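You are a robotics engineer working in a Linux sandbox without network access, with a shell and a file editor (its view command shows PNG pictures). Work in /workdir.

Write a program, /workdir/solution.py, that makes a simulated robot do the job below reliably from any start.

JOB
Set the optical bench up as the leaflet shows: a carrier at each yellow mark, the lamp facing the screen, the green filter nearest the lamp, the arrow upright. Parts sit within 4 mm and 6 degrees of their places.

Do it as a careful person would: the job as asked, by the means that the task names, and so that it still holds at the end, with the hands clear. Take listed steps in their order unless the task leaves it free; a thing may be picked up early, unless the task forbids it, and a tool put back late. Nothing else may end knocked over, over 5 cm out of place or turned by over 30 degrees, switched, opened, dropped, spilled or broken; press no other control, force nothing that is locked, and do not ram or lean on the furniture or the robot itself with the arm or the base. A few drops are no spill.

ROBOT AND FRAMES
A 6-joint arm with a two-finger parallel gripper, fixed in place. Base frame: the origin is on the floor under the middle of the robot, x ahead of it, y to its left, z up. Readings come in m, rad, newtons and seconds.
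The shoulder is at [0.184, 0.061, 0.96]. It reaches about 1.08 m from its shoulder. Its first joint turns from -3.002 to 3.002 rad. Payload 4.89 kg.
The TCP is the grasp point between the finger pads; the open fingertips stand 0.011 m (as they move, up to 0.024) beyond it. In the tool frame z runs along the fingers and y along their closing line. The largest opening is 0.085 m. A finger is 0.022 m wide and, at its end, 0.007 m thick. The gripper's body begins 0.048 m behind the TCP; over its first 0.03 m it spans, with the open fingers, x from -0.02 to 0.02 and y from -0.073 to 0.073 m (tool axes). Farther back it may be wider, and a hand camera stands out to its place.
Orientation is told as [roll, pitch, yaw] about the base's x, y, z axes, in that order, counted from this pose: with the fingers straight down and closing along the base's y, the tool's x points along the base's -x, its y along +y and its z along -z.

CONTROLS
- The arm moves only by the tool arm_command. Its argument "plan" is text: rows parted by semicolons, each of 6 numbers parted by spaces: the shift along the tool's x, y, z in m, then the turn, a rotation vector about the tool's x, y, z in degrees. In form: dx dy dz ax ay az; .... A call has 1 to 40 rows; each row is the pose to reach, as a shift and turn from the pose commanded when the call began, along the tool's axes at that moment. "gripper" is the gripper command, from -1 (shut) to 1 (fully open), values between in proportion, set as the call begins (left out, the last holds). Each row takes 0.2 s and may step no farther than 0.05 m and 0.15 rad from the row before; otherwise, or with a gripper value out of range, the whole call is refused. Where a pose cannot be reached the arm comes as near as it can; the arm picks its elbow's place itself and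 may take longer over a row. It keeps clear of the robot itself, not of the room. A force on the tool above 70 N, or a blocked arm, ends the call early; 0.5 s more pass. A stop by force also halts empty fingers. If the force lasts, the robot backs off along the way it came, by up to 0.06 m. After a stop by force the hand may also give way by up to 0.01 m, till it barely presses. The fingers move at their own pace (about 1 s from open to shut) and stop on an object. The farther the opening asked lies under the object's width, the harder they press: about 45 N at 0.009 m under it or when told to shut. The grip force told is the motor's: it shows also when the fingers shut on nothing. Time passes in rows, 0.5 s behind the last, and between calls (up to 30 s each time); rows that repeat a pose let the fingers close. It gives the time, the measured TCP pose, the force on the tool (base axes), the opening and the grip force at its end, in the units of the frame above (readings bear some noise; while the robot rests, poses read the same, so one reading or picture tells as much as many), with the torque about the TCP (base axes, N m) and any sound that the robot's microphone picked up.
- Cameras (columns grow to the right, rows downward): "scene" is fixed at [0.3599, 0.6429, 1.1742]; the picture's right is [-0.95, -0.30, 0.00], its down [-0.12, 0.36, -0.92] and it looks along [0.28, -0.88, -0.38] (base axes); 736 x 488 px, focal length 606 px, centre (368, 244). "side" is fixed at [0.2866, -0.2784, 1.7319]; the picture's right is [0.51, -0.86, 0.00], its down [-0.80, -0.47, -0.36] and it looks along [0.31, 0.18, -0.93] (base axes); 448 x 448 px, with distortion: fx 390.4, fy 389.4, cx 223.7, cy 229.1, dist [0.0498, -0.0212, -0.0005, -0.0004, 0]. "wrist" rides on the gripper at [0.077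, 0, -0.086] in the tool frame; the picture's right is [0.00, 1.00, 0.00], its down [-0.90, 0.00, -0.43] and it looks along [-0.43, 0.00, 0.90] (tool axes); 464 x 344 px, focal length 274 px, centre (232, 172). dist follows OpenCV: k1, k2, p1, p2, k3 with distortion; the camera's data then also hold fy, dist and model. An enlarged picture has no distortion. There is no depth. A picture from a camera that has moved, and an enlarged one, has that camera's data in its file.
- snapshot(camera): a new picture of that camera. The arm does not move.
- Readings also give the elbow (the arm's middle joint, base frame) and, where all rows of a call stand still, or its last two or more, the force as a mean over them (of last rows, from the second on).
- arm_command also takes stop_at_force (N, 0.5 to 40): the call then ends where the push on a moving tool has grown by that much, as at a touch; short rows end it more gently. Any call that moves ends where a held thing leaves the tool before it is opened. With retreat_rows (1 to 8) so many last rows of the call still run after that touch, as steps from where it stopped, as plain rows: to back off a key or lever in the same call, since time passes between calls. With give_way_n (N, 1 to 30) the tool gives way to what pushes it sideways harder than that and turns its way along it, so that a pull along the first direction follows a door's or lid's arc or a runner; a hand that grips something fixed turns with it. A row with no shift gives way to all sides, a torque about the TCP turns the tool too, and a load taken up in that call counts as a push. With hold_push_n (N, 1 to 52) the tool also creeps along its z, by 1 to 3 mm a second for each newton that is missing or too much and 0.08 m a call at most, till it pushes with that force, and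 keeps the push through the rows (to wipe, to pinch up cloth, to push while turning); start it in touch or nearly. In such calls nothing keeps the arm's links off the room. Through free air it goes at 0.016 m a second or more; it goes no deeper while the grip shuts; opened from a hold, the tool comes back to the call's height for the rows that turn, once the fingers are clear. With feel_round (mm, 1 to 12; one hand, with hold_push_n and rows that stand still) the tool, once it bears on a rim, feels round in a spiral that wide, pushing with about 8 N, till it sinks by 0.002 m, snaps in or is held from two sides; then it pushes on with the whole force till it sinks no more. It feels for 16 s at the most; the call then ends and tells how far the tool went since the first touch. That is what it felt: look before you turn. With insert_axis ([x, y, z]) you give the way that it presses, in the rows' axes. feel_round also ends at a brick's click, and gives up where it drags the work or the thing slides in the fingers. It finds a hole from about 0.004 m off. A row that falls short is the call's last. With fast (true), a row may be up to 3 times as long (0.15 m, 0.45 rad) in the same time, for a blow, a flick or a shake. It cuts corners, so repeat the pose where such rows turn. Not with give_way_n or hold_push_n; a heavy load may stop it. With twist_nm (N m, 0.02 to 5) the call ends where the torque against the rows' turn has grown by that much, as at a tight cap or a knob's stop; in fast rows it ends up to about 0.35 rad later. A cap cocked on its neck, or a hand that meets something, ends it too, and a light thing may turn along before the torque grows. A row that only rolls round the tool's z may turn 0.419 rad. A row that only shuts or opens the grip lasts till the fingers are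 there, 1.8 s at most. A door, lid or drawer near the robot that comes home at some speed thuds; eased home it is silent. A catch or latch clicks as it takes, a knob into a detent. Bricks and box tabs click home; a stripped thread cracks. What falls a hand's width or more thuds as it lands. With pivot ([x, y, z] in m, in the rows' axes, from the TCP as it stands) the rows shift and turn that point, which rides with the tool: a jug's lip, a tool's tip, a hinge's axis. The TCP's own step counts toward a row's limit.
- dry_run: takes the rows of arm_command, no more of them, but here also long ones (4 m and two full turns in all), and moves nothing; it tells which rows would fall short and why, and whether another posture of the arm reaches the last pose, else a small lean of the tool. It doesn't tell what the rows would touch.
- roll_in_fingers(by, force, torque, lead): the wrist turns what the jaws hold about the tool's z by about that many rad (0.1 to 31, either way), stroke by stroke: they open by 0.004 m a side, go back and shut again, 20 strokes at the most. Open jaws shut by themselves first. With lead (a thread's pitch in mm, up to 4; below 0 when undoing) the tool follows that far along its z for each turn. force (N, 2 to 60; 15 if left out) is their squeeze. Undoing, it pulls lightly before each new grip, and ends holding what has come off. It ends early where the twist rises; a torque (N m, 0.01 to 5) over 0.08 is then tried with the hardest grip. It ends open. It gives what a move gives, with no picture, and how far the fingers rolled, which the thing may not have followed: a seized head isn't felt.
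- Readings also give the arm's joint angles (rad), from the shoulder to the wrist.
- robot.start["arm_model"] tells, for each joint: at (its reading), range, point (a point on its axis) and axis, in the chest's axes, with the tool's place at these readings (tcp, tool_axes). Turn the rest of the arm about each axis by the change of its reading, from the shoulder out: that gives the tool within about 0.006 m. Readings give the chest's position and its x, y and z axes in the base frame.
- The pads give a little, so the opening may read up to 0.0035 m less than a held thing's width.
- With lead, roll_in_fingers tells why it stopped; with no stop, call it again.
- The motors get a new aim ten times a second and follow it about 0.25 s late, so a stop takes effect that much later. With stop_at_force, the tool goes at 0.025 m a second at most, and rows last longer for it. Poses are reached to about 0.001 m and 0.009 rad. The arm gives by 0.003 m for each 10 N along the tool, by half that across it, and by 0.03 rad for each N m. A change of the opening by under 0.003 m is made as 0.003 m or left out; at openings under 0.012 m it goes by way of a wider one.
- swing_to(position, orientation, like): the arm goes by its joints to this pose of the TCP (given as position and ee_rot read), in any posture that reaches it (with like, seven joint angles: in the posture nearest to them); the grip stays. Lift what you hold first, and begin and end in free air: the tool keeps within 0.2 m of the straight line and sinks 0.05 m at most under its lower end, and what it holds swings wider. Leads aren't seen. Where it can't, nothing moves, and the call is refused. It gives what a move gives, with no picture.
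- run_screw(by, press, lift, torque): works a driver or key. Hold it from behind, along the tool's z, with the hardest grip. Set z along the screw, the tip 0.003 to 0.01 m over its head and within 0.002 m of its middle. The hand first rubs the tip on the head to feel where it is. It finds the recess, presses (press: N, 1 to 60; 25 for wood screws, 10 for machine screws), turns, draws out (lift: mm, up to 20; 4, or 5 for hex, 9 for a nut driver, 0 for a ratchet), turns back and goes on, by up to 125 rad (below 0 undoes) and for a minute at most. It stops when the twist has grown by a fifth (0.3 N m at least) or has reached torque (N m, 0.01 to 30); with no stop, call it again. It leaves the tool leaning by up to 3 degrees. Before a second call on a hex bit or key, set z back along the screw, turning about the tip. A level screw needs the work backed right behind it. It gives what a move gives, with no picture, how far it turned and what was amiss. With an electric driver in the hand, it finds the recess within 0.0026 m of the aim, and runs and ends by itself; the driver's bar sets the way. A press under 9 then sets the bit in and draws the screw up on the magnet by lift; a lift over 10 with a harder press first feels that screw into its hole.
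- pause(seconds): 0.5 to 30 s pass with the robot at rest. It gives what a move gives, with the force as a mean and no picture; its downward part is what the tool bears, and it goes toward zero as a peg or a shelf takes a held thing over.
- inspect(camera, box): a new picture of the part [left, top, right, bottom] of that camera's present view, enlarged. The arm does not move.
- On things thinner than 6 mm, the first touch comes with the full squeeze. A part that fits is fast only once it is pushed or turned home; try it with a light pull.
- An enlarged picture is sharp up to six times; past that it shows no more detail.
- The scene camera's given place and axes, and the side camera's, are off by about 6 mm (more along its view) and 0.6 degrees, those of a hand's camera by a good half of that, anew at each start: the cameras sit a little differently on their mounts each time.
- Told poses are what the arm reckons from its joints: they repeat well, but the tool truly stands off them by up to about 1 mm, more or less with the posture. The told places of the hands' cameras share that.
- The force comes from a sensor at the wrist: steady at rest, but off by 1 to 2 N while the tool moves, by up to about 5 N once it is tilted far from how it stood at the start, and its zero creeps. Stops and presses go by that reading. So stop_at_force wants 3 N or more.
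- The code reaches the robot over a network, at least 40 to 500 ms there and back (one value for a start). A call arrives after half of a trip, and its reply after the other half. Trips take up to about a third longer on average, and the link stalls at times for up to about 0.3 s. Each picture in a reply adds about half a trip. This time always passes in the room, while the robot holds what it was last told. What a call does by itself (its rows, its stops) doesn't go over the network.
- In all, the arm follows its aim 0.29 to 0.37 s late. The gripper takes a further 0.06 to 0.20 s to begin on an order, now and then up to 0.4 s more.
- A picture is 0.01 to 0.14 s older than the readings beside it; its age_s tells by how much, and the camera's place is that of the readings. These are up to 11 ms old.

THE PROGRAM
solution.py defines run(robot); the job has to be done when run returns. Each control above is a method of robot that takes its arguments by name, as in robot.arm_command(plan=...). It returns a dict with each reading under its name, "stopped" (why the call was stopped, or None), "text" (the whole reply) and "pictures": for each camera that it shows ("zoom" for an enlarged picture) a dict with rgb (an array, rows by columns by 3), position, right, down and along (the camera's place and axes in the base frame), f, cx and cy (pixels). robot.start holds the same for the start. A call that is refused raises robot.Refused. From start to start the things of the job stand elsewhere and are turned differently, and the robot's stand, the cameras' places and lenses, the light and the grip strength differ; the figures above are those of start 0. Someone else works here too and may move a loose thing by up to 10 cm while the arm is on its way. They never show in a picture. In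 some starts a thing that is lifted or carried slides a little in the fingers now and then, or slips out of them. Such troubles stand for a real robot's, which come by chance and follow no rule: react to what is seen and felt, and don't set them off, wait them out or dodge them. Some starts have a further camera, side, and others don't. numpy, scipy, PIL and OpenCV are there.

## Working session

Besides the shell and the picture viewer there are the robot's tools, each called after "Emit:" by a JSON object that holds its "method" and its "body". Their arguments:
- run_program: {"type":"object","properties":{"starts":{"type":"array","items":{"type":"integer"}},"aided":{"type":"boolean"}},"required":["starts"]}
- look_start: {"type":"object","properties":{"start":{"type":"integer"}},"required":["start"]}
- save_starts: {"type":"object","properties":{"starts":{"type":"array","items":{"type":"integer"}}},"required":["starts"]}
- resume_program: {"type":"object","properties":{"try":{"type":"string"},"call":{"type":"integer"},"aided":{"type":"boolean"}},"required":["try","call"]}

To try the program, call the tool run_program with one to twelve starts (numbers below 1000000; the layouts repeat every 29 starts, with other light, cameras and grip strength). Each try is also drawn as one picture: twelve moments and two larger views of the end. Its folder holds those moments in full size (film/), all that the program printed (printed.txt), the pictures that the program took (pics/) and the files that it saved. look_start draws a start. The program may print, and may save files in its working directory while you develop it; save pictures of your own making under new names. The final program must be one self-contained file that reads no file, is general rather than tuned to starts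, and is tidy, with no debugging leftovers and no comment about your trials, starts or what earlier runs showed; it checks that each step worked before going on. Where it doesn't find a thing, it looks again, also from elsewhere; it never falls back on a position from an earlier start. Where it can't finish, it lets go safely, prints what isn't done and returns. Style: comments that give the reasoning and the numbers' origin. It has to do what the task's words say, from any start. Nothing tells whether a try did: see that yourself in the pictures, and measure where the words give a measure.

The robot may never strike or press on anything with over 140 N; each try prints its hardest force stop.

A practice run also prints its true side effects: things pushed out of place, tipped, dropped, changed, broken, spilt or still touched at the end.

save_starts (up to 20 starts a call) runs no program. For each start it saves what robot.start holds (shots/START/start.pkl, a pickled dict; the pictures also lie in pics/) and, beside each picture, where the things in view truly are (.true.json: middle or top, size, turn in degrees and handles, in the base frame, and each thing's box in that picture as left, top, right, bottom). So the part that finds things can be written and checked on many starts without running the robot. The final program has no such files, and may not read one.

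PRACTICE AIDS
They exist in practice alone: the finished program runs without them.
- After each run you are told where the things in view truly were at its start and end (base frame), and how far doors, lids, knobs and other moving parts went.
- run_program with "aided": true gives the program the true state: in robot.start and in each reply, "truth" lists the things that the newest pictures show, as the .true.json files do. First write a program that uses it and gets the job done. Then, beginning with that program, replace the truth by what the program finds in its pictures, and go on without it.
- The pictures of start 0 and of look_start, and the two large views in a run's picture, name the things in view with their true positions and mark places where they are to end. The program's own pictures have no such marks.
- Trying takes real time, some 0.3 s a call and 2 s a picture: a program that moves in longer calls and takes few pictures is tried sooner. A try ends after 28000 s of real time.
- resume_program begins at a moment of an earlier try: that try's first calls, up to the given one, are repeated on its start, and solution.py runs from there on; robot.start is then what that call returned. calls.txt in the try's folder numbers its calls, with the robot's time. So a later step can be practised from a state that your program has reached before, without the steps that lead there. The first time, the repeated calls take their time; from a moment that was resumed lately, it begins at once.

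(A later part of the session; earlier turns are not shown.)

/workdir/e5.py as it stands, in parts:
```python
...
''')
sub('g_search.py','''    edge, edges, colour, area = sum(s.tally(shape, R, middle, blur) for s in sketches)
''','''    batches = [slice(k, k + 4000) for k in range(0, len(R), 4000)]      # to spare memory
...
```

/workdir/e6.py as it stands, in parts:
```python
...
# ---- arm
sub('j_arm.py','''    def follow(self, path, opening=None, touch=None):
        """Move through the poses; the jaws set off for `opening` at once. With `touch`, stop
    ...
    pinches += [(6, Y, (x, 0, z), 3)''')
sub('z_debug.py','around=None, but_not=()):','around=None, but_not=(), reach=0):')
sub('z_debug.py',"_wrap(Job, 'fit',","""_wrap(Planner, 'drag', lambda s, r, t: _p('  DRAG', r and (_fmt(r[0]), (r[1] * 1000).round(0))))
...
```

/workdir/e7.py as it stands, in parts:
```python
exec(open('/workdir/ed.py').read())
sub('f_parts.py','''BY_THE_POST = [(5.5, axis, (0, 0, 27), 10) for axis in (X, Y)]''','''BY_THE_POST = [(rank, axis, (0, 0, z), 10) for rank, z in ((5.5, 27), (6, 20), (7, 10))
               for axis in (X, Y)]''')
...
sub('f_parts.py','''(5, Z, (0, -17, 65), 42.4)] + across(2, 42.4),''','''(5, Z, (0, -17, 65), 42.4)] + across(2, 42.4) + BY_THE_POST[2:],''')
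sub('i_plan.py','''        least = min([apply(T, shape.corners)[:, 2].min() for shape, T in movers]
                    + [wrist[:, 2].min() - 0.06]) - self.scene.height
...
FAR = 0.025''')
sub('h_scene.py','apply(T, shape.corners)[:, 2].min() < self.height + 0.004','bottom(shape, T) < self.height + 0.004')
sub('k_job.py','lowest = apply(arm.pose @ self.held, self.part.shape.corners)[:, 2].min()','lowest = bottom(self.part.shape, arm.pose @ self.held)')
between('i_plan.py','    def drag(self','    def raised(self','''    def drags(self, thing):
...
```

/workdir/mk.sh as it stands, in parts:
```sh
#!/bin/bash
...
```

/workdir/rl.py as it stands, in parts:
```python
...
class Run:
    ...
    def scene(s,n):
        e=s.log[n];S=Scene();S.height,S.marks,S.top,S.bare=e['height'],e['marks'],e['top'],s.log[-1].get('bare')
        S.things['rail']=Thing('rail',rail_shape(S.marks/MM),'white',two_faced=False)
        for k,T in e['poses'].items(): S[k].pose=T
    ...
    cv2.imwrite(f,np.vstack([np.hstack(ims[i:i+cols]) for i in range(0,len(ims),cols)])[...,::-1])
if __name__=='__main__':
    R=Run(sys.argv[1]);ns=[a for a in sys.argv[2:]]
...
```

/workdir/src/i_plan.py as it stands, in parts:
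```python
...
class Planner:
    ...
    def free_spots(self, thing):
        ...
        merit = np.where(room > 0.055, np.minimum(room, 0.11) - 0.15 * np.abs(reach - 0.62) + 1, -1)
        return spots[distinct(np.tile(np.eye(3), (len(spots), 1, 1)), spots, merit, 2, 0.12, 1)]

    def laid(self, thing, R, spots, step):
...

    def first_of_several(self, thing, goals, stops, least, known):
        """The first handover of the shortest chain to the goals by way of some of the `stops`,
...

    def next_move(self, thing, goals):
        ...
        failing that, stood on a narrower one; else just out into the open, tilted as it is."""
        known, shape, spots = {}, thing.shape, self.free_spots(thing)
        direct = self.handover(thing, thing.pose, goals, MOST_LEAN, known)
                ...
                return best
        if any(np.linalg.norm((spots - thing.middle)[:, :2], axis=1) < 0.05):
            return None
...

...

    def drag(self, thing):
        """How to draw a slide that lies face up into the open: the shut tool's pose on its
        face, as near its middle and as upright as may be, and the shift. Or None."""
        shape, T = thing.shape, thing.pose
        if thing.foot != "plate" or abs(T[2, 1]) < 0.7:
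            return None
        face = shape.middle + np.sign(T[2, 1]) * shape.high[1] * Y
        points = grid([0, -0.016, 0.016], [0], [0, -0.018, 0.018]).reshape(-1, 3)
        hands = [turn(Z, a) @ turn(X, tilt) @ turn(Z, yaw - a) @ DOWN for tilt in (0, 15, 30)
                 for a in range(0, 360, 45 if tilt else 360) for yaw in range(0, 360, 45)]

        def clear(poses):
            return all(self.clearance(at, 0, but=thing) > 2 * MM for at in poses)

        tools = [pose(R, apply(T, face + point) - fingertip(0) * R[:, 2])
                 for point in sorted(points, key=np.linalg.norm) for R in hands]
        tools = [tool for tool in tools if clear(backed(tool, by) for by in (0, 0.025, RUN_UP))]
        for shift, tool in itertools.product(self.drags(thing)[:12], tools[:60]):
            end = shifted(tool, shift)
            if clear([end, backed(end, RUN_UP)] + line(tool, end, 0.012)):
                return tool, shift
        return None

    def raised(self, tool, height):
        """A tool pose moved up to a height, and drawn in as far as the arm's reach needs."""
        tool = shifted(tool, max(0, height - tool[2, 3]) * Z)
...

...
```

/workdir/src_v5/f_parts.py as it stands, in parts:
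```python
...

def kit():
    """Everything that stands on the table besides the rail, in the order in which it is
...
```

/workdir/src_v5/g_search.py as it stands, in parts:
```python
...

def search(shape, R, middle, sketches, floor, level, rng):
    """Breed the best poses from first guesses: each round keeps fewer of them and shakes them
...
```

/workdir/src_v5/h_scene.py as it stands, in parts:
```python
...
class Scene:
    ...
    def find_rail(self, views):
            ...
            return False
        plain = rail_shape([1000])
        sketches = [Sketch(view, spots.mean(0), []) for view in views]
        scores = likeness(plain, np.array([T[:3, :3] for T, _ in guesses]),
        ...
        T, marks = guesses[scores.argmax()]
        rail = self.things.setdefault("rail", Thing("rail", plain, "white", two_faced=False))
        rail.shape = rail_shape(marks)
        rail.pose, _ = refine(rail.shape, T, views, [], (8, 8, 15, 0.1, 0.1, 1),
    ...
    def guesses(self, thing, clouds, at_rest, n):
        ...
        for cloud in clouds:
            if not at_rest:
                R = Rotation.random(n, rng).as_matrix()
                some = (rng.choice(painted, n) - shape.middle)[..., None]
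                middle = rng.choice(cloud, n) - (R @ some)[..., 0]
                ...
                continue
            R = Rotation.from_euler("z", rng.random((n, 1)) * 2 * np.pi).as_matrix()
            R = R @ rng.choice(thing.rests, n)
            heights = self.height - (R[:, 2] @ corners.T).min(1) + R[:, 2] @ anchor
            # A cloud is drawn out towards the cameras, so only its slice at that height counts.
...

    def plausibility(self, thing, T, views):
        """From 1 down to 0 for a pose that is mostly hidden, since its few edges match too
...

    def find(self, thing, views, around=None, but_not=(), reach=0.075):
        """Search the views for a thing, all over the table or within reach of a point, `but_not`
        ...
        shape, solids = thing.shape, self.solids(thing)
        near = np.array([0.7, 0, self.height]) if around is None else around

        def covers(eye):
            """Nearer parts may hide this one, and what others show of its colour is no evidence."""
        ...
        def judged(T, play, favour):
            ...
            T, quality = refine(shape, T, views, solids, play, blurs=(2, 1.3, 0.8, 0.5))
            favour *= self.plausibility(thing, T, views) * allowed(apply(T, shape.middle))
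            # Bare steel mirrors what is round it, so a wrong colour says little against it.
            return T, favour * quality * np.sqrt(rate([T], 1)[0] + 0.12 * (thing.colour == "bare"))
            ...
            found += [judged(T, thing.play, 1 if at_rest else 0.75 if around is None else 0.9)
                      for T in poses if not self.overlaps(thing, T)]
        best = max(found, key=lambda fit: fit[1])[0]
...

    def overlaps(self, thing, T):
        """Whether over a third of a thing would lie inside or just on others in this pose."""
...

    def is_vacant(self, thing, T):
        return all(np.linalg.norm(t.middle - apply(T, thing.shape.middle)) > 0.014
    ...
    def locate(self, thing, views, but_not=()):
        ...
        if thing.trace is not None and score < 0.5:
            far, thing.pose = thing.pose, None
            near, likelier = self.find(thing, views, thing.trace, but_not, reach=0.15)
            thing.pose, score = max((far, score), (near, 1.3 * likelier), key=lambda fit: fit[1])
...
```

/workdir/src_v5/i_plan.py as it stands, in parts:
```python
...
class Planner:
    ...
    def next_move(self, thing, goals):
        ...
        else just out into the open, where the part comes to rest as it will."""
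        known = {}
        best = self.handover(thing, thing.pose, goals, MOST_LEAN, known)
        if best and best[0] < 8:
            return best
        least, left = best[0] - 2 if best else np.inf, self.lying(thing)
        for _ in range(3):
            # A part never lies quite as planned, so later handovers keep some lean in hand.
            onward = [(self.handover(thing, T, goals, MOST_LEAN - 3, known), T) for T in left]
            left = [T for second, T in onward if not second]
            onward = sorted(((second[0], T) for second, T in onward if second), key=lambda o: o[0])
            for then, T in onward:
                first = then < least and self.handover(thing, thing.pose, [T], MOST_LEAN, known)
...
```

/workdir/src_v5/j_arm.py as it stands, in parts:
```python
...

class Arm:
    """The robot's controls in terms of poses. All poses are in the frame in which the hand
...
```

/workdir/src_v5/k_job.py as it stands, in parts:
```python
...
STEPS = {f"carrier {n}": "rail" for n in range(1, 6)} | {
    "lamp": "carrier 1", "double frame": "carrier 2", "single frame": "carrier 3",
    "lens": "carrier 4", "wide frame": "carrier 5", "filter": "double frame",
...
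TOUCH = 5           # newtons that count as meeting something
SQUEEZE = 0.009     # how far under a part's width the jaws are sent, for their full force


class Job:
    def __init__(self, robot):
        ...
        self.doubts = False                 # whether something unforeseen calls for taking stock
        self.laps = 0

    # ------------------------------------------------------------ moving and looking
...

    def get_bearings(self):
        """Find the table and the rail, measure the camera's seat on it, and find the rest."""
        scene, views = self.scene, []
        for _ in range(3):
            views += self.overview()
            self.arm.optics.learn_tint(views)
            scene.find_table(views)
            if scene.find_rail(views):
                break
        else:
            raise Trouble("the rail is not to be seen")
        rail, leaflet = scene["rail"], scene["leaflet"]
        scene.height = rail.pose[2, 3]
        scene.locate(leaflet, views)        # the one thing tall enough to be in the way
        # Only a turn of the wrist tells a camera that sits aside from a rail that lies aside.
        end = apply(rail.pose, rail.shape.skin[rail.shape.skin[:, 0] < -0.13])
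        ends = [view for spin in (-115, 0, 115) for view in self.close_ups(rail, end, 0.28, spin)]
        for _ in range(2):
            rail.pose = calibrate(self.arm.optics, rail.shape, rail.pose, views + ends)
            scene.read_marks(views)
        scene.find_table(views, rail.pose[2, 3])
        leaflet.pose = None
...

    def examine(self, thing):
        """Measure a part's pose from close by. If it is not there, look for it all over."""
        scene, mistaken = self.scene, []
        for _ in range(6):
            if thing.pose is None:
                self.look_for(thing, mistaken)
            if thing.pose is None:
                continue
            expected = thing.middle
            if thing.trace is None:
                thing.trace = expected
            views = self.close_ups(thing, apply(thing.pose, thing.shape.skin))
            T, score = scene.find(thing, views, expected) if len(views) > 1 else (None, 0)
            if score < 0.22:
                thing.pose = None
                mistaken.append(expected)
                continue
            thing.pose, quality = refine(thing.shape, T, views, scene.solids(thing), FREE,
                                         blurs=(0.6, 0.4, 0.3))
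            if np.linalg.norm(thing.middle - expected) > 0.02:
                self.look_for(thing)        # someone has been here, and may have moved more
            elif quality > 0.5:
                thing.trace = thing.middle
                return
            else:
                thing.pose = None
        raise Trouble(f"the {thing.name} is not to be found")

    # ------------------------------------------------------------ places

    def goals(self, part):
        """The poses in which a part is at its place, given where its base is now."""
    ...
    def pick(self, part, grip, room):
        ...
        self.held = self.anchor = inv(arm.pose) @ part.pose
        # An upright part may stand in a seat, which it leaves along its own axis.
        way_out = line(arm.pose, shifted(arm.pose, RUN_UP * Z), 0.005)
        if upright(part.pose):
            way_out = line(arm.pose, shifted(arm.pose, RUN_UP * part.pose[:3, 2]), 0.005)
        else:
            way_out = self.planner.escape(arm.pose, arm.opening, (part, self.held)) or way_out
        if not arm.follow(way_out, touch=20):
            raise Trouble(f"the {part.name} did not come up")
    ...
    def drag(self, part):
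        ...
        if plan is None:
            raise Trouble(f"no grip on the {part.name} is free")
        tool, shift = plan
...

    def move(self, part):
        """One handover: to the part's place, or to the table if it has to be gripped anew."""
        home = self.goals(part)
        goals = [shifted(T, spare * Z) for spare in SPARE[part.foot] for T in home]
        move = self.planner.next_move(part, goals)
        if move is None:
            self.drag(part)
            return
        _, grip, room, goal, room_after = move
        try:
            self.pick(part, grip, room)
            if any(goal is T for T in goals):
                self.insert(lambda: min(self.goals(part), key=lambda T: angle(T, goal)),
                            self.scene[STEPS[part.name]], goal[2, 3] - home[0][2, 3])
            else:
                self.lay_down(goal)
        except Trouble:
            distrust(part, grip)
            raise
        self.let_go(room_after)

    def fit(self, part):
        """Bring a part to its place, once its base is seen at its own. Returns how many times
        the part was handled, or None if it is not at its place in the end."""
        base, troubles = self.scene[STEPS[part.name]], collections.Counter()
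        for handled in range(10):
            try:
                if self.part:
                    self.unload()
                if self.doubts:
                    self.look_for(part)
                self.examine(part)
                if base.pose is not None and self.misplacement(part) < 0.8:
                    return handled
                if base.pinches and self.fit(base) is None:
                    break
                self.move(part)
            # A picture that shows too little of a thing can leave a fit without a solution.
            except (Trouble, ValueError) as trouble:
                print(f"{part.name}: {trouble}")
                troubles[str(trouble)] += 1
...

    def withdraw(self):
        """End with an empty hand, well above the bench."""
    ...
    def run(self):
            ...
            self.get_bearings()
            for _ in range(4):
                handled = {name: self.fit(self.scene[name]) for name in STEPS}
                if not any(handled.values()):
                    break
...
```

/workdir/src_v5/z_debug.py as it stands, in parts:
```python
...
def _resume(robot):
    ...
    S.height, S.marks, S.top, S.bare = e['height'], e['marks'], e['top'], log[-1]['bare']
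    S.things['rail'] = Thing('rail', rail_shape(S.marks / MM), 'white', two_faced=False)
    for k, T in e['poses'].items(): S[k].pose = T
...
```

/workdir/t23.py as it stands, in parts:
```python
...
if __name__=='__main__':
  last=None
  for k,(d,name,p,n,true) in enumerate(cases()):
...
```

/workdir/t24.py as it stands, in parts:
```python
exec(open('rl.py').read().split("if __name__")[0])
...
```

```bash
cd /workdir; cat > x1.py <<'EOF'
exec(open('/workdir/ed.py').read())
between('h_scene.py','    def plausibility(self','    def find(self','''    def plausibility(self, thing, T, views, showing):
        """From 1 down to 0 for a pose that shows less than the share `showing`, since a few
        edges match too easily; and halved if it rests on nothing, or sinks into something."""
        shape = thing.shape
        points = apply(T, shape.probes[::len(shape.probes) // 40])
        shown = 1 - np.mean([hidden(points, v.camera[:3, 3], self.solids(thing)) for v in views])
        flat = (thing.rests[:, 2] @ T[2, :3]).max() > 0.97
        borne = (flat and bottom(shape, T) < self.height + 0.004
                 or any(separation(shape, T, t.shape, t.pose) < 0.003 for t in self.others(thing)))
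        seated = any(distance(T, seat) < 0.008 for seat in self.seats(thing))
        sunk = thing.pinches and not seated and self.overlap(thing, T, 3 * MM) > 0.02
        return min(1, shown / showing) * (1 if borne and not sunk else 0.5)

''')
between('h_scene.py','    def overlaps(self','    def is_vacant','''    def overlap(self, thing, T, depth=0):
        """The largest share of a thing's skin that lies over `depth` inside another thing."""
        points = apply(T, thing.shape.skin[::5])
        return max(np.mean(t.shape.gap(apply(inv(t.pose), points)) < -depth)
                   for t in self.others(thing))

''')
sub('h_scene.py','for T in poses if not self.overlaps(thing, T)]','for T in poses if self.overlap(thing, T) < 0.35]')
sub('h_scene.py','''            favour *= self.plausibility(thing, T, views) * allowed(apply(T, shape.middle))
''','''            favour *= self.plausibility(thing, T, views, 0.25 if len(views) < 4 else 0.45)
            favour *= allowed(apply(T, shape.middle))
''')
sub('h_scene.py','''        rail = self.things.setdefault("rail", Thing("rail", plain, "white", two_faced=False))
''','''        rail = self.things.setdefault("rail", the_rail())
''')
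sub('f_parts.py','''def kit():''','''def the_rail():
    """The rail, with its marks still to be read. A carrier may sit anywhere on its ridge."""
    return Thing("rail", rail_shape([1000]), "white", two_faced=False,
                 seats={"channel": [(x, 0, 22) for x in range(-232, 233, 4)]})


def kit():''')
sub('h_scene.py','''        plain = rail_shape([1000])
''','''        plain = the_rail().shape
''')
sub('z_debug.py',"S.things['rail'] = Thing('rail', rail_shape(S.marks / MM), 'white', two_faced=False)","S.things['rail'] = the_rail(); S['rail'].shape = rail_shape(S.marks / MM)")
s=open('rl.py').read().replace("S.things['rail']=Thing('rail',rail_shape(S.marks/MM),'white',two_faced=False)","S.things['rail']=the_rail();S['rail'].shape=rail_shape(S.marks/MM)");open('rl.py','w').write(s)
EOF
python3 x1.py; grep -n "def gap" -A12 src/b_shape.py; grep -n "def separation" -A16 src/b_shape.py; export OMP_NUM_THREADS=1; cat > t27.py <<'EOF'
exec(open('rl.py').read().split("if __name__")[0])
R=Run('018_start374');S=R.scene(60);t=S['carrier 2'];V=[R.view(n) for n in (58,59,60)];print(t.pose)
print([S.overlap(t,t.pose,d*MM) for d in (0,1,2,3,4)])
T,s=S.find(t,V,t.middle);print(s,apply(T,t.shape.middle),T[2,2])
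V=[R.view(n) for n in range(41,58)];t.trace=t.middle;S.locate(t,V);print(t.middle,t.pose[2,2])
R=Run('018_start369');S=R.scene(388);t=S['filter'];V=[R.view(n) for n in (386,387,388)]
T,s=S.find(t,V,t.middle);print(s,apply(T,t.shape.middle),T[2,2])
EOF
python3 t27.py
```

```text
16:    def gap(self, points):
17-        """Distance of points outside the solid (a lower bound); below zero inside."""
18-        return (points @ self.planes[:, :3].T + self.planes[:, 3]).max(-1)
19-
20-    def blocks(self, points, eye):
21-        """Which of the sight lines from the points to the eye pass through the solid."""
22-        start = points @ self.planes[:, :3].T + self.planes[:, 3]
23-        end = self.planes[:, :3] @ eye + self.planes[:, 3]
24-        with np.errstate(divide="ignore", invalid="ignore"):
25-            cross = start / (start - end)
26-        enter = np.where(start > 0, np.where(end > 0, np.inf, cross), 0).max(1)
27-        leave = np.where((start <= 0) & (end > 0), cross, 1).min(1)
28-        return enter < leave
--
119:    def gap(self, points):
120-        heights = self.planes[:, :3] @ points.T + self.planes[:, 3:]
121-        return np.min([part.max(0) for part in np.split(heights, self.splits)], axis=0)
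122-
123-    def outward(self, k, to_eye):
124-        """For edge points on the outline, the way out of the shape as the eye sees it."""
125-        across = np.cross(self.along[k], to_eye)
126-        return unit(across * np.sum(across * (self.n1[k] + self.n2[k]), 1, keepdims=True))
127-
128-    def showing(self, eye):
129-        """Which edge points show from an eye in the shape's frame, and how sure each is to
130-        stand out: 1 against the background, 0.5 if drawn, 0.2 between faces of the shape."""
131-        own = [(self.pieces, np.eye(4))]
167:def separation(a, A, b, B):
168-    """The gap between two shapes at their poses: a's edges against b, b's corners against a."""
169-    relative, least = inv(B) @ A, FAR
170-    if np.linalg.norm(apply(relative, a.middle) - b.middle) < a.radius + b.radius + FAR:
171-        for shape, points in (b, apply(relative, a.probes)), (a, apply(inv(relative), b.corners)):
172-            points = points[((points > shape.low - FAR) & (points < shape.high + FAR)).all(1)]
173-            if len(points):
174-                least = min(least, shape.gap(points).min())
175-    return least
[[ 0.0262 -0.9991  0.0335  0.7791]
 [-0.9994 -0.0254  0.0227 -0.4024]
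 [-0.0218 -0.034  -0.9992  0.7825]
 [ 0.      0.      0.      1.    ]]
[np.float64(0.3224043715846995), np.float64(0.2459016393442623), np.float64(0.17486338797814208), np.float64(0.1366120218579235), np.float64(0.07650273224043716)]
0.8786102746076562 [ 0.7794 -0.4022  0.7846] 0.9999995100878509
[ 0.7794 -0.4022  0.7842] 0.9999651436888717
0.5041220236039955 [0.7259 0.0713 0.8532] 0.9999920359155603
```

```bash
cd /workdir; python3 - <<'EOF'
import re,glob,collections,numpy as np
D=collections.defaultdict(list);Q=collections.defaultdict(list)
for f in glob.glob('runs/01[3-9]_start*/log.txt'):
    last=None
    for l in open(f):
        m=re.search(r'fit (.*?) v\d+ q ([\d.]+)',l)
        if m: last=re.sub(r' \d','',m[1]),float(m[2])
        m=re.search(r'mis ([\d.]+)',l)
        if m and last: D[last[0]].append(float(m[1]));Q[last[0]].append(last[1])
for k,v in D.items(): v=np.array(v);print('%-13s'%k,len(v),np.percentile(v,[50,90,97]).round(2),np.sort(v)[-6:],'q',np.sort(Q[k])[:5])
EOF
sed -n 60,118p src/b_shape.py
```

```text
carrier       373 [0.18 0.3  0.4 ] [0.89 0.92 0.92 0.92 0.93 1.44] q [0.7  0.71 0.72 0.72 0.73]
lamp          35 [0.39 0.56 0.62] [0.53 0.54 0.57 0.61 0.62 0.72] q [0.78 0.8  0.8  0.82 0.82]
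double frame  139 [0.13 0.3  0.39] [0.38 0.39 0.39 0.4  0.41 0.42] q [0.75 0.76 0.76 0.77 0.77]
single frame  75 [0.17 0.33 0.69] [0.64 0.68 0.69 0.69 0.7  0.7 ] q [0.75 0.77 0.79 0.8  0.8 ]
lens          35 [0.15 0.25 0.27] [0.22 0.24 0.26 0.26 0.27 0.31] q [0.73 0.74 0.76 0.77 0.78]
wide frame    69 [0.12 0.18 0.21] [0.19 0.19 0.2  0.21 0.21 0.27] q [0.65 0.71 0.72 0.75 0.75]
filter        26 [0.2  0.29 0.29] [0.26 0.27 0.28 0.29 0.29 0.29] q [0.57 0.66 0.66 0.68 0.7 ]
arrow         32 [0.19 0.32 0.36] [0.29 0.31 0.32 0.35 0.36 0.37] q [0.74 0.75 0.75 0.76 0.76]
aperture      29 [0.19 0.29 0.32] [0.26 0.26 0.29 0.3  0.31 0.4 ] q [0.68 0.68 0.68 0.71 0.71]
screen        28 [0.14 0.25 0.32] [0.23 0.24 0.25 0.26 0.32 0.32] q [0.61 0.66 0.68 0.68 0.69]
    a = np.arange(n) * 2 * np.pi / n
    r = radius * 2 / (1 + np.cos(np.pi / n))
    return np.column_stack([r * np.cos(a), np.full(n, y), height + r * np.sin(a)])


def drum(profile, height, colour=None):
    """A round solid along y from its (radius, y) profile."""
    return Piece(np.vstack([circle(r, y, height) for r, y in profile]), colour)


def outline(points, normal, closed=True):
    """Lines that are drawn or cut on a face: corners in mm, and the face's normal."""
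    points = np.asarray(points, float) * MM
    ends = np.roll(points, -1, 0)
    return [(a, b, normal) for a, b in zip(points, ends)][:None if closed else -1]


class Shape:
    """Convex pieces and drawn lines, sampled once for the camera and for collision tests.
    `paint` may change the pieces' colours point by point."""

    def __init__(self, pieces, lines=(), paint=None, step=1.5 * MM):
        self.pieces = pieces
        self.corners = np.vstack([p.corners for p in pieces])
        self.planes = np.vstack([p.planes for p in pieces])
        self.splits = np.cumsum([len(p.planes) for p in pieces])[:-1]
        self.low, self.high = self.corners.min(0), self.corners.max(0)
        self.middle = (self.low + self.high) / 2
        self.radius = np.linalg.norm(self.corners - self.middle, axis=1).max()
        edges = [e for p in pieces for e in p.edges()] + [(a, b, n, n) for a, b, n in lines]
        rows = []
        for a, b, n1, n2 in edges:
            n = int(np.ceil(np.linalg.norm(b - a) / step))
            rows += [(a + (b - a) * (i + 0.5) / n, unit(b - a), n1, n2) for i in range(n)]
        points, along, n1, n2 = np.array(rows).transpose(1, 0, 2)
        bend = np.sum(n1 * n2, 1)
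        drawn = bend > 0.99999
        # Where pieces join, an edge is real only if the solid round it is not flat or whole.
        side = unit(n1 + n2)
        ring = [points + 0.2 * MM * (np.cos(a) * side + np.sin(a) * np.cross(along, side))
                for a in (np.arange(16) + 0.5) * np.pi / 8]
        filled = sum(self.gap(r) < 0 for r in ring)
        alone = sum((np.sum((r - points) * n1, 1) < 0) & (np.sum((r - points) * n2, 1) < 0)
                    for r in ring)
        keep = drawn | (filled == alone) | ((filled != 8) & (filled != 16))
        self.points, self.along, self.n1, self.n2 = points[keep], along[keep], n1[keep], n2[keep]
        # The facets of a round face show only where they form its outline.
        self.round, self.drawn = (~drawn & (bend > 0.95))[keep], drawn[keep]

        skins = [p.skin(2 * step) for p in pieces]
        points, normals = (np.vstack(s) for s in zip(*skins))
        colours = np.concatenate([[p.colour or ""] * len(s[0]) for p, s in zip(pieces, skins)])
        if paint:
            colours = paint(points / MM, colours)
        keep = self.gap(points + 0.2 * MM * normals) > 0
        self.skin, self.normals, self.colours = points[keep], normals[keep], colours[keep]
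        points = np.vstack([self.corners, self.points])
        self.probes = points[np.unique(np.round(points / (2.5 * MM)), axis=0, return_index=True)[1]]
```

```bash
cd /workdir; grep -B1 -nE "mis (0\.[5-9]|1\.)" runs/01[3-9]_start*/log.txt | grep -v "^--" | paste - - | sed -E 's/runs\///g; s/\/log.txt//g' | awk '{$1=$1};1' | sed -E 's/ d \[.*\] \[.*\] 01[0-9]_start[0-9]+:[0-9]+:/ /' | cut -c1-150
```

```text
013_start291-432-2291.2| 383 fit lamp v451 q 0.87 2291.2| 383 mis 0.53 [ 2. -0.5 -0.3] [-2.5 -2. 0.2]
013_start294-357-1061.4| 208 fit lamp v242 q 0.87 1061.4| 208 mis 0.72 [ 4.3 -0.2 0.2] [-2.2 -3.7 0.1]
013_start313-154- 539.0| 130 fit lamp v102 q 0.85  539.0| 130 mis 0.54 [-3.3 0.2 0.2] [-1. 3.1 -0.1]
013_start317-367-1149.2| 196 fit lamp v232 q 0.86 1149.2| 196 mis 0.52 [ 2.6 -0.2 -0. ] [-1.2 -2.8 -0.4]
014_start332-166- 633.1| 143 fit lamp v134 q 0.86  633.1| 143 mis 0.51 [ 2.1 -0.3 0.3] [-2.1 -2.2 0. ]
014_start332-574-2482.3| 502 fit lamp v483 q 0.87 2482.3| 502 mis 0.57 [ 2.6 -0.6 -0. ] [-2.3 -2.5 -0.1]
014_start332-680-2862.4| 573 fit lamp v556 q 0.85 2862.4| 573 mis 0.61 [ 3.2 -0.5 0.2] [-2.3 -2.8 -0.1]
016_start364-183- 601.8| 189 fit lamp v127 q 0.87  601.8| 189 mis 0.62 [ 3.3 -0. 0.2] [-1.7 -3.3 -0. ]
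016_start364-558-2299.2| 566 fit lamp v444 q 0.87 2299.2| 566 mis 0.53 [ 2.3 -0.5 0.2] [-2.4 -2. -0.3]
016_start367-191- 803.0| 217 fit carrier 2 v150 q 0.82  803.0| 217 mis 0.89 [-3.4 0.8 -0.1] [ 0.2 -0.1 0.1]
016_start367-199- 832.6| 218 fit carrier 2 v155 q 0.86  832.6| 218 mis 0.92 [-3.6 0.7 0.3] [ 0.1 -0.1 0.3]
018_start368-245- 967.3| 320 fit single frame v191 q 0.81  967.3| 320 mis 0.63 [ 0.2 -0.2 -0. ] [ 0.1 -0.1 3.8]
018_start368-397-2609.4| 640 fit single frame v582 q 0.82 2609.4| 640 mis 0.64 [ 0.1 -0.1 -0.1] [ 0.1 -0. 3.8]
018_start368-417-2732.3| 681 fit single frame v608 q 0.82 2732.3| 681 mis 0.70 [ 0.2 -0. -0.4] [0.1 0. 4.2]
018_start368-431-2804.1| 710 fit single frame v616 q 0.80 2804.1| 710 mis 0.70 [ 0.1 -0.1 -0. ] [ 0.1 -0. 4.2]
018_start368-445-2874.5| 736 fit single frame v624 q 0.81 2874.5| 736 mis 0.69 [ 0.2 -0.1 -0.2] [ 0.1 -0. 4.1]
018_start368-461-2962.6| 769 fit single frame v634 q 0.81 2962.6| 769 mis 0.69 [ 0. -0.2 -0.1] [ 0.1 -0. 4.1]
018_start368-534-3181.3| 799 fit single frame v680 q 0.83 3181.3| 799 mis 0.68 [0.1 0.2 0.2] [-0. 0.2 4.1]
018_start372-121- 444.2| 156 fit carrier 5 v93 q 0.74  444.2| 156 mis 1.44 [ 0.7 -0.4 3.1] [-8.5 0.1 1.3]
018_start374-72- 445.2| 257 fit carrier 2 v83 q 0.89  445.2| 257 mis 0.64 [ 2.6 -0.1 0.2] [-0.1 -0.1 0.1]
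018_start374-300-1274.0| 362 fit carrier 2 v222 q 0.87 1274.0| 362 mis 0.78 [2.9 0.2 1.3] [-0. -0.2 0.1]
018_start374-317-1423.8| 407 fit carrier 2 v248 q 0.86 1423.8| 407 mis 0.75 [2.7 0.1 1.1] [-0. 0.2 0. ]
018_start374-631-3501.2|1151 fit carrier 2 v610 q 0.82 3501.2|1151 mis 0.92 [3.6 0.4 1.2] [-0. -0.5 0.1]
018_start374-637-3539.0|1296 fit carrier 2 v613 q 0.81 3539.0|1296 mis 0.93 [3.7 0.1 1.2] [-0.3 -0.4 0. ]
018_start374-643-3577.2|1447 fit carrier 2 v616 q 0.80 3577.2|1447 mis 0.92 [3.6 0.2 1.1] [-0.1 -0.3 -0.1]
```

```bash
cd /workdir; cat > x1.py <<'EOF'
exec(open('/workdir/ed.py').read())
between('k_job.py','    def get_bearings(self):','        # Only a turn of the wrist','''    def get_bearings(self):
        """Find the table and the rail, in up to three laps, and then the rest."""
        views = []
        for _ in range(3):
            try:
                views += self.overview()
                self.arm.optics.learn_tint(views)
                self.scene.find_table(views)
                if self.scene.find_rail(views):
                    return self.survey(views)
            except MISHAPS as trouble:
                print(f"Looking round: {trouble}")
        raise Trouble("the rail is not to be seen")

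    def survey(self, views):
        """Measure the camera's seat on the rail's edges, and find all things in an overview."""
        scene = self.scene
        rail, leaflet = scene["rail"], scene["leaflet"]
        scene.height = rail.pose[2, 3]
        scene.locate(leaflet, views)        # the one thing tall enough to be in the way
''')
sub('k_job.py','''SQUEEZE = 0.009     # how far under a part's width the jaws are sent, for their full force
''','''SQUEEZE = 0.009     # how far under a part's width the jaws are sent, for their full force
# A picture that shows too little of a thing can leave a fit without a solution.
MISHAPS = Trouble, ValueError
''')
between('k_job.py','    def examine(self, thing):','    # ------------------------------------------------------------ places','''    def examine(self, thing):
        """Measure a part's pose from close by. If it is not there, look for it all over.
        A good fit has over two thirds of its edges matched; a poorer one needs a second look."""
        scene, mistaken = self.scene, []
        for attempt in range(5):
            if thing.pose is None:
                self.look_for(thing, mistaken)
            if thing.pose is None:
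                continue
            expected = thing.middle
            if thing.trace is None:
                thing.trace = expected
            views = self.close_ups(thing, apply(thing.pose, thing.shape.skin),
                                   spin=(0, 45, -45)[attempt % 3])
            T, score = scene.find(thing, views, expected) if len(views) > 1 else (None, 0)
            if score < 0.22:
                thing.pose = None
                mistaken.append(expected)
                continue
            thing.pose, quality = refine(thing.shape, T, views, scene.solids(thing), FREE,
                                         blurs=(0.6, 0.4, 0.3))
            if np.linalg.norm(thing.middle - expected) > 0.02:
                self.look_for(thing)        # someone has been here, and may have moved more
            elif quality > (0.66 if attempt < 2 else 0.5):
                thing.trace = thing.middle
                return
            elif quality < 0.5:
                thing.pose = None
        raise Trouble(f"the {thing.name} is not to be found")

''')
between('k_job.py','    def move(self, part):','    def withdraw(self):','''    def move(self, part):
        """One handover: to the part's place, or to the table if it has to be gripped anew."""
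        home = self.goals(part)
        goals = [shifted(T, spare * Z) for spare in SPARE[part.foot] for T in home]
        move = self.planner.next_move(part, goals)
        if move is None:
            self.drag(part)
            return
        _, grip, room, goal, room_after = move
        try:
            self.pick(part, grip, room)
            if any(goal is T for T in goals):
                self.insert(lambda: min(self.goals(part), key=lambda T: angle(T, goal)),
                            self.scene[STEPS[part.name]], goal[2, 3] - home[0][2, 3])
            else:
                self.lay_down(goal)
        except Trouble:
            distrust(part, grip)
            raise
        self.let_go(room_after)

    def take_off(self, part):
        """Lay a part on the table to free its base, or first a part that stands in it."""
        while self.scene.riders(part):
            part = self.scene.riders(part)[0]
        self.examine(part)
        move = self.planner.handover(part, part.pose, self.planner.stops(part), MOST_LEAN, {})
        if move is None:
            raise Trouble(f"no grip on the {part.name} is free")
        _, grip, room, goal, room_after = move
        self.pick(part, grip, room)
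        self.lay_down(goal)
        self.let_go(room_after)

    def fit(self, part):
        """Bring a part to its place, once its base is seen at its own. Returns how many times
        the part was handled, or None if it is not at its place in the end."""
        base, troubles = self.scene[STEPS[part.name]], collections.Counter()
        for handled in range(0 if part in self.given_up else 10):
            try:
                if self.part:
                    self.unload()
                if self.doubts:
                    self.look_for(part)
                self.examine(part)
                riders = self.scene.riders(part)
                # What is yet to bear other parts has to leave them some of the allowance.
                limit = 0.55 if part.seats and not riders and handled < 6 else 0.9
                if base.pose is not None and self.misplacement(part) < limit:
                    return handled
                if base.pinches and self.fit(base) is None:
                    break
                if riders:
                    self.take_off(riders[0])
                else:
                    self.move(part)
            except MISHAPS as trouble:
                print(f"{part.name}: {trouble}")
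                troubles[str(trouble)] += 1
                # Chance may strike thrice, but a part that stays hidden or blocked is no chance.
                if troubles[str(trouble)] == (2 if isinstance(trouble, Impasse) else 4):
                    break
        self.given_up.add(part)
        return None

''')
sub('k_job.py','''            for _ in range(4):
                handled = {''','''            for _ in range(4):
                self.given_up.clear()
                handled = {''')
sub('k_job.py','''        self.laps = 0
''','''        self.laps = 0                       # overviews so far
        self.given_up = set()               # parts that get no more tries in this round
''')
sub('k_job.py','raise Trouble(f"no grip on the','raise Impasse(f"no grip on the',0)
sub('k_job.py','raise Trouble(f"the {thing.name} is not to be found")','raise Impasse(f"the {thing.name} is not to be found")')
sub('j_arm.py','''class Arm:''','''class Impasse(Trouble):
    """A part is not to be seen or not to be got at, after a thorough search."""


class Arm:''')
between('k_job.py','        # An upright part may stand in a seat','        if not arm.follow(way_out','''        # An upright part may stand in a seat, which it leaves along its own axis.
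        standing = upright(part.pose)
        way_out = None if standing else self.planner.escape(arm.pose, arm.opening, (part, self.held))
        if way_out is None:
            up = part.pose[:3, 2] if standing else Z
            way_out = line(arm.pose, shifted(arm.pose, RUN_UP * up), 0.005)
''')
# planner
sub('i_plan.py','''    def first_of_several(self''','''    def stops(self, thing, tallest=1.45):
        """Poses in which a part could be laid down, turned any way: on those of its sides on
        which it is under `tallest` times as tall as on its broadest."""
        shape, spots = thing.shape, self.free_spots(thing)
        heights = -(thing.rests[:, 2] @ (shape.corners - shape.middle).T).min(1)
        return [T for R in thing.rests[heights < tallest * heights.min()]
                for T in self.laid(thing, R, spots, 30)]

    def first_of_several(self''')
between('i_plan.py','        known, shape, spots = {}','        if any(np.linalg.norm((spots - thing.middle)','''        known = {}
        direct = self.handover(thing, thing.pose, goals, MOST_LEAN, known)
        if direct and direct[0] < 8:
            return direct
        least = direct[0] - 2 if direct else np.inf
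        for tallest in 1.45, 2.2:
            best = self.first_of_several(thing, goals, self.stops(thing, tallest), least, known)
            if best or direct:
                return best or direct
        spots = self.free_spots(thing)
''')
between('i_plan.py','    def drag(self, thing):','    def raised(self','''    def drag(self, thing):
        """How to draw a part that lies somewhere into the open: the shut tool's pose on a face
        that looks up, as near the middle and as upright as may be, and the shift. Or None."""
        shape, T = thing.shape, thing.pose
        points = apply(T, shape.skin[shape.normals @ T[2, :3] > 0.7])
        if upright(T) or not len(points):
            return None
        central = 1 - np.linalg.norm((points - thing.middle)[:, :2], axis=1)
        hands = [turn(Z, a) @ turn(X, tilt) @ turn(Z, yaw - a) @ DOWN for tilt in (0, 15, 30)
                 for a in range(0, 360, 45 if tilt else 360) for yaw in range(0, 360, 45)]

        def clear(poses):
            return all(self.clearance(at, 0, but=thing) > 2 * MM for at in poses)

        tools = [pose(R, point - fingertip(0) * R[:, 2])
                 for point in best_apart(points, central, 7, 0.016) for R in hands]
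        tools = [tool for tool in tools if clear(backed(tool, by) for by in (0, 0.025, RUN_UP))
                 and separation(hand_shape(0), backed(tool, 0.008), shape, T) > 0]
        for shift, tool in itertools.product(self.drags(thing)[:12], tools[:60]):
            end = shifted(tool, shift)
            if clear([end, backed(end, RUN_UP)] + line(tool, end, 0.012)):
                return tool, shift
        return None

''')
sub('i_plan.py','''        return spots[distinct(np.tile(np.eye(3), (len(spots), 1, 1)), spots, merit, 2, 0.12, 1)]
''','''        return best_apart(spots, merit, 2, 0.12)
''')
sub('g_search.py','''def search(shape''','''def best_apart(points, scores, n, apart):
    """The n best of some points that keep a distance from each other."""
    return points[distinct(np.tile(np.eye(3), (len(points), 1, 1)), points, scores, n, apart, 1)]


def search(shape''')
# scene
sub('h_scene.py','''    def plausibility(self''','''    def riders(self, thing):
        """The parts that stand in a thing's seats."""
        return [t for t in self.others(thing) for seat in thing.seats.get(t.foot, ())
                if distance(t.pose, thing.pose @ pose(p=np.array(seat) * MM)) < 0.009]

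    def plausibility(self''')
sub('h_scene.py','''            far, thing.pose = thing.pose, None
''','''            far = thing.pose
            if far is not None and np.linalg.norm(thing.middle - thing.trace) > 0.15:
                thing.pose = None
''')
sub('h_scene.py','''            if not at_rest:
                R = Rotation.random(n, rng).as_matrix()
''','''            lying = Rotation.from_euler("z", rng.random((n, 1)) * 2 * np.pi).as_matrix()
            lying = lying @ rng.choice(thing.rests, n)
            if not at_rest:
                R = Rotation.random(n, rng).as_matrix()
                R[::5] = lying[::5]         # it may lie squarely on another thing
''')
sub('h_scene.py','''            R = Rotation.from_euler("z", rng.random((n, 1)) * 2 * np.pi).as_matrix()
            R = R @ rng.choice(thing.rests, n)
''','''            R = lying
''')
sub('h_scene.py','''            favour *= self.plausibility(thing, T, views, 0.25 if len(views) < 4 else 0.45)
''','''            favour *= self.plausibility(thing, T, views, showing)
''')
sub('h_scene.py','''        near = np.array([0.7, 0, self.height]) if around is None else around
''','''        near = np.array([0.7, 0, self.height]) if around is None else around
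        showing = 0.25 if len(views) <= 3 else 0.45     # close-ups are sharp enough to tell by less
''')
EOF
python3 x1.py; export OMP_NUM_THREADS=1; (python3 t26.py 018_start374 303 lens 2>&1 | tail -3) & python3 t23.py 0 1 k; wait
```

```text
014_start324 aperture      fell 43 ['0.56 err 0 14s', '0.56 err 0 14s', '0.56 err 0 14s'] [(1261, 119), (978, 44), (501, 154), (399, 195), (267, 218), (217, 173), (203, 78), (81, 103), (55, 107), (45, 203)]
014_start327 wide frame    fell 55 ['0.08 err 6 11s', '0.17 err 2 11s', '0.11 err 8 10s'] [(1388, 48), (428, 178), (100, 152), (19, 147), (15, 158), (11, 152), (9, 155), (9, 144)]
014_start327 filter        fell 9 ['0.38 err 0 11s', '0.35 err 0 9s', '0.38 err 0 9s'] [(116, 5)]
 [0.73   0.05   0.7407]]
drag (np.float64(0.0), array([-0.0548,  0.0714,  0.    ])) 8.062329769134521
(True, ['drag 90 lean 0 7s', '5.0/r3.0/w56/l30,0/via/29s', '7.1/r2.4/w56/l45,45/+0/1s'])
014_start331 lens          fell 46 ['0.05 err 21 16s', '0.24 err 16 16s', '0.20 err 32 15s'] [(843, 120), (671, 29), (58, 126), (48, 63), (39, 197), (32, 69), (22, 153), (18, 130), (15, 136), (12, 56)]
014_start331 aperture      fell 54 ['0.45 err 0 14s', '0.43 err 0 12s', '0.41 err 0 12s'] [(3120, 85), (995, 183), (788, 119), (494, 209), (475, 204), (442, 84), (338, 81), (42, 222), (41, 197), (36, 184)]
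```

```bash
cd /workdir; export OMP_NUM_THREADS=1; cat > t27.py <<'EOF'
import sys
sys.argv=['x','0','1']
exec(open('t23.py').read().split("\nif __name__=='__main__':\n  last")[0])
for d,name,p,n,true in cases():
    if (d[5:],name) not in [('014_start327','wide frame'),('014_start331','lens')]: continue
    R=Run(d);S=R.scene(n);t=S[name];t.pose=None;V=[R.view(k) for k in range(n-16,n+1)];p=np.r_[p[:2],S.height+0.03]
    ims=[]
    for rep in range(3):
        T,sc=S.find(t,V,p,reach=0.15)
        pts=apply(T,t.shape.probes)
        print(name,'%.2f'%sc,apply(T,t.shape.middle),T[2,:3],'plaus',S.plausibility(t,T,V,0.45),[round(S.overlap(t,T,k*MM),3) for k in (0,2,3)],'shown',1-np.mean([hidden(pts, v.camera[:3, 3], S.solids(t)) for v in V]),[(o.name,round(1000*separation(t.shape,T,o.shape,o.pose),1)) for o in S.others(t) if separation(t.shape,T,o.shape,o.pose)<0.02], bottom(t.shape,T)-S.height)
    c=sorted(V,key=lambda v:np.linalg.norm(v.project(true[None])[0][0]-v.size/2))[:2]
    globals().setdefault('IM',[]).extend(draw(v,[(t.shape,T)],2) for v in c)
mont(IM)
EOF
python3 t27.py
```

```text
wide frame 0.08 [ 0.5819 -0.1082  0.7683] [-0.1346 -0.9501  0.2813] plaus 0.5 [np.float64(0.103), np.float64(0.065), np.float64(0.054)] shown 0.6786793768890955 [('lens', np.float64(8.4)), ('carrier 3', np.float64(4.6)), ('carrier 4', np.float64(-3.7)), ('rail', np.float64(-7.9))] 0.012103314397296838
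wide frame 0.17 [ 0.5823 -0.1074  0.7758] [0.4945 0.8462 0.1988] plaus 1 [np.float64(0.027), np.float64(0.005), np.float64(0.005)] shown 0.7561032318065566 [('lens', np.float64(1.5)), ('carrier 3', np.float64(0.3)), ('carrier 4', np.float64(-2.7)), ('rail', np.float64(-1.7))] 0.007277968971393212
wide frame 0.11 [ 0.5847 -0.1033  0.7811] [-0.5725 -0.5383  0.6184] plaus 1 [np.float64(0.06), np.float64(0.016), np.float64(0.011)] shown 0.7283189955824227 [('single frame', np.float64(17.7)), ('lens', np.float64(-0.9)), ('carrier 3', np.float64(-2.6)), ('carrier 4', np.float64(4.4)), ('rail', np.float64(-3.9))] 0.008898122933369557
lens 0.05 [ 0.7827 -0.1085  0.7889] [-0.3845 -0.0078 -0.9231] plaus 0.421724245253657 [np.float64(0.098), np.float64(0.055), np.float64(0.022)] shown 0.417635317600094 [('single frame', np.float64(-4.5)), ('carrier 3', np.float64(-3.6)), ('carrier 4', np.float64(4.8)), ('rail', np.float64(-3.9))] 0.002683016383798864
lens 0.24 [ 0.7632 -0.1398  0.7896] [-0.073   0.8791  0.4711] plaus 1 [np.float64(0.137), np.float64(0.016), np.float64(0.011)] shown 0.6472936479981214 [('single frame', np.float64(-3.9)), ('carrier 3', np.float64(-5.1)), ('carrier 4', np.float64(-3.9)), ('rail', np.float64(-4.7))] 0.02329878233538296
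lens 0.20 [ 0.7546 -0.1062  0.8039] [-0.252  -0.8121 -0.5263] plaus 1 [np.float64(0.038), np.float64(0.027), np.float64(0.016)] shown 0.7076435364564988 [('single frame', np.float64(-4.5)), ('carrier 3', np.float64(-6.0)), ('carrier 4', np.float64(1.7)), ('rail', np.float64(-1.2))] 0.03252630768617326
```

View /tmp/a.png

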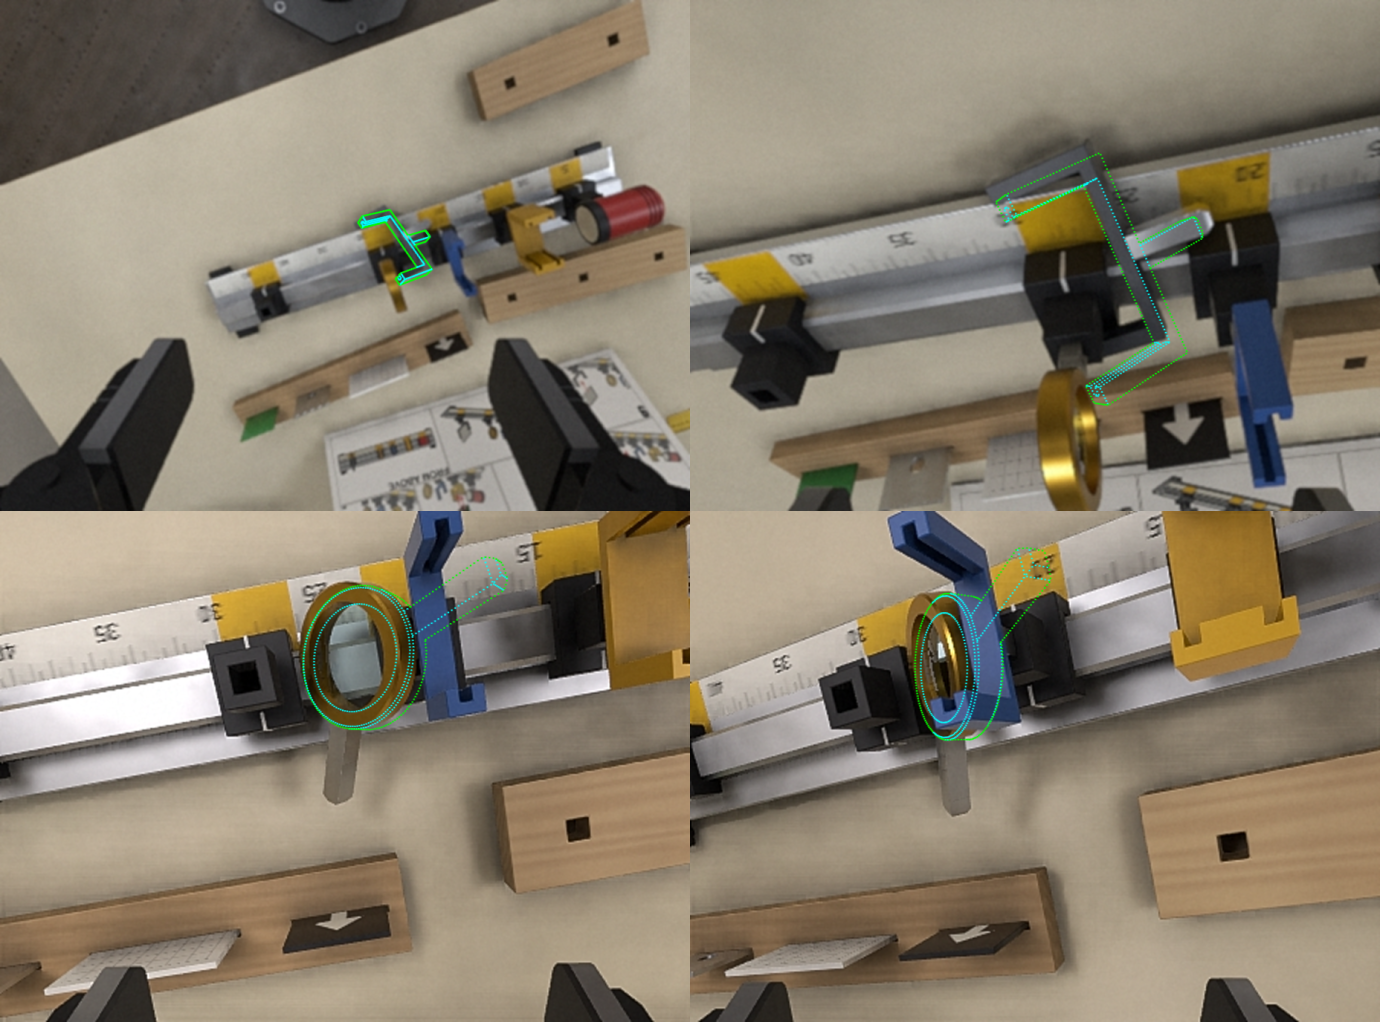

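```bash
cd /workdir; ./mk.sh
```

```text
2362 solution.py
```

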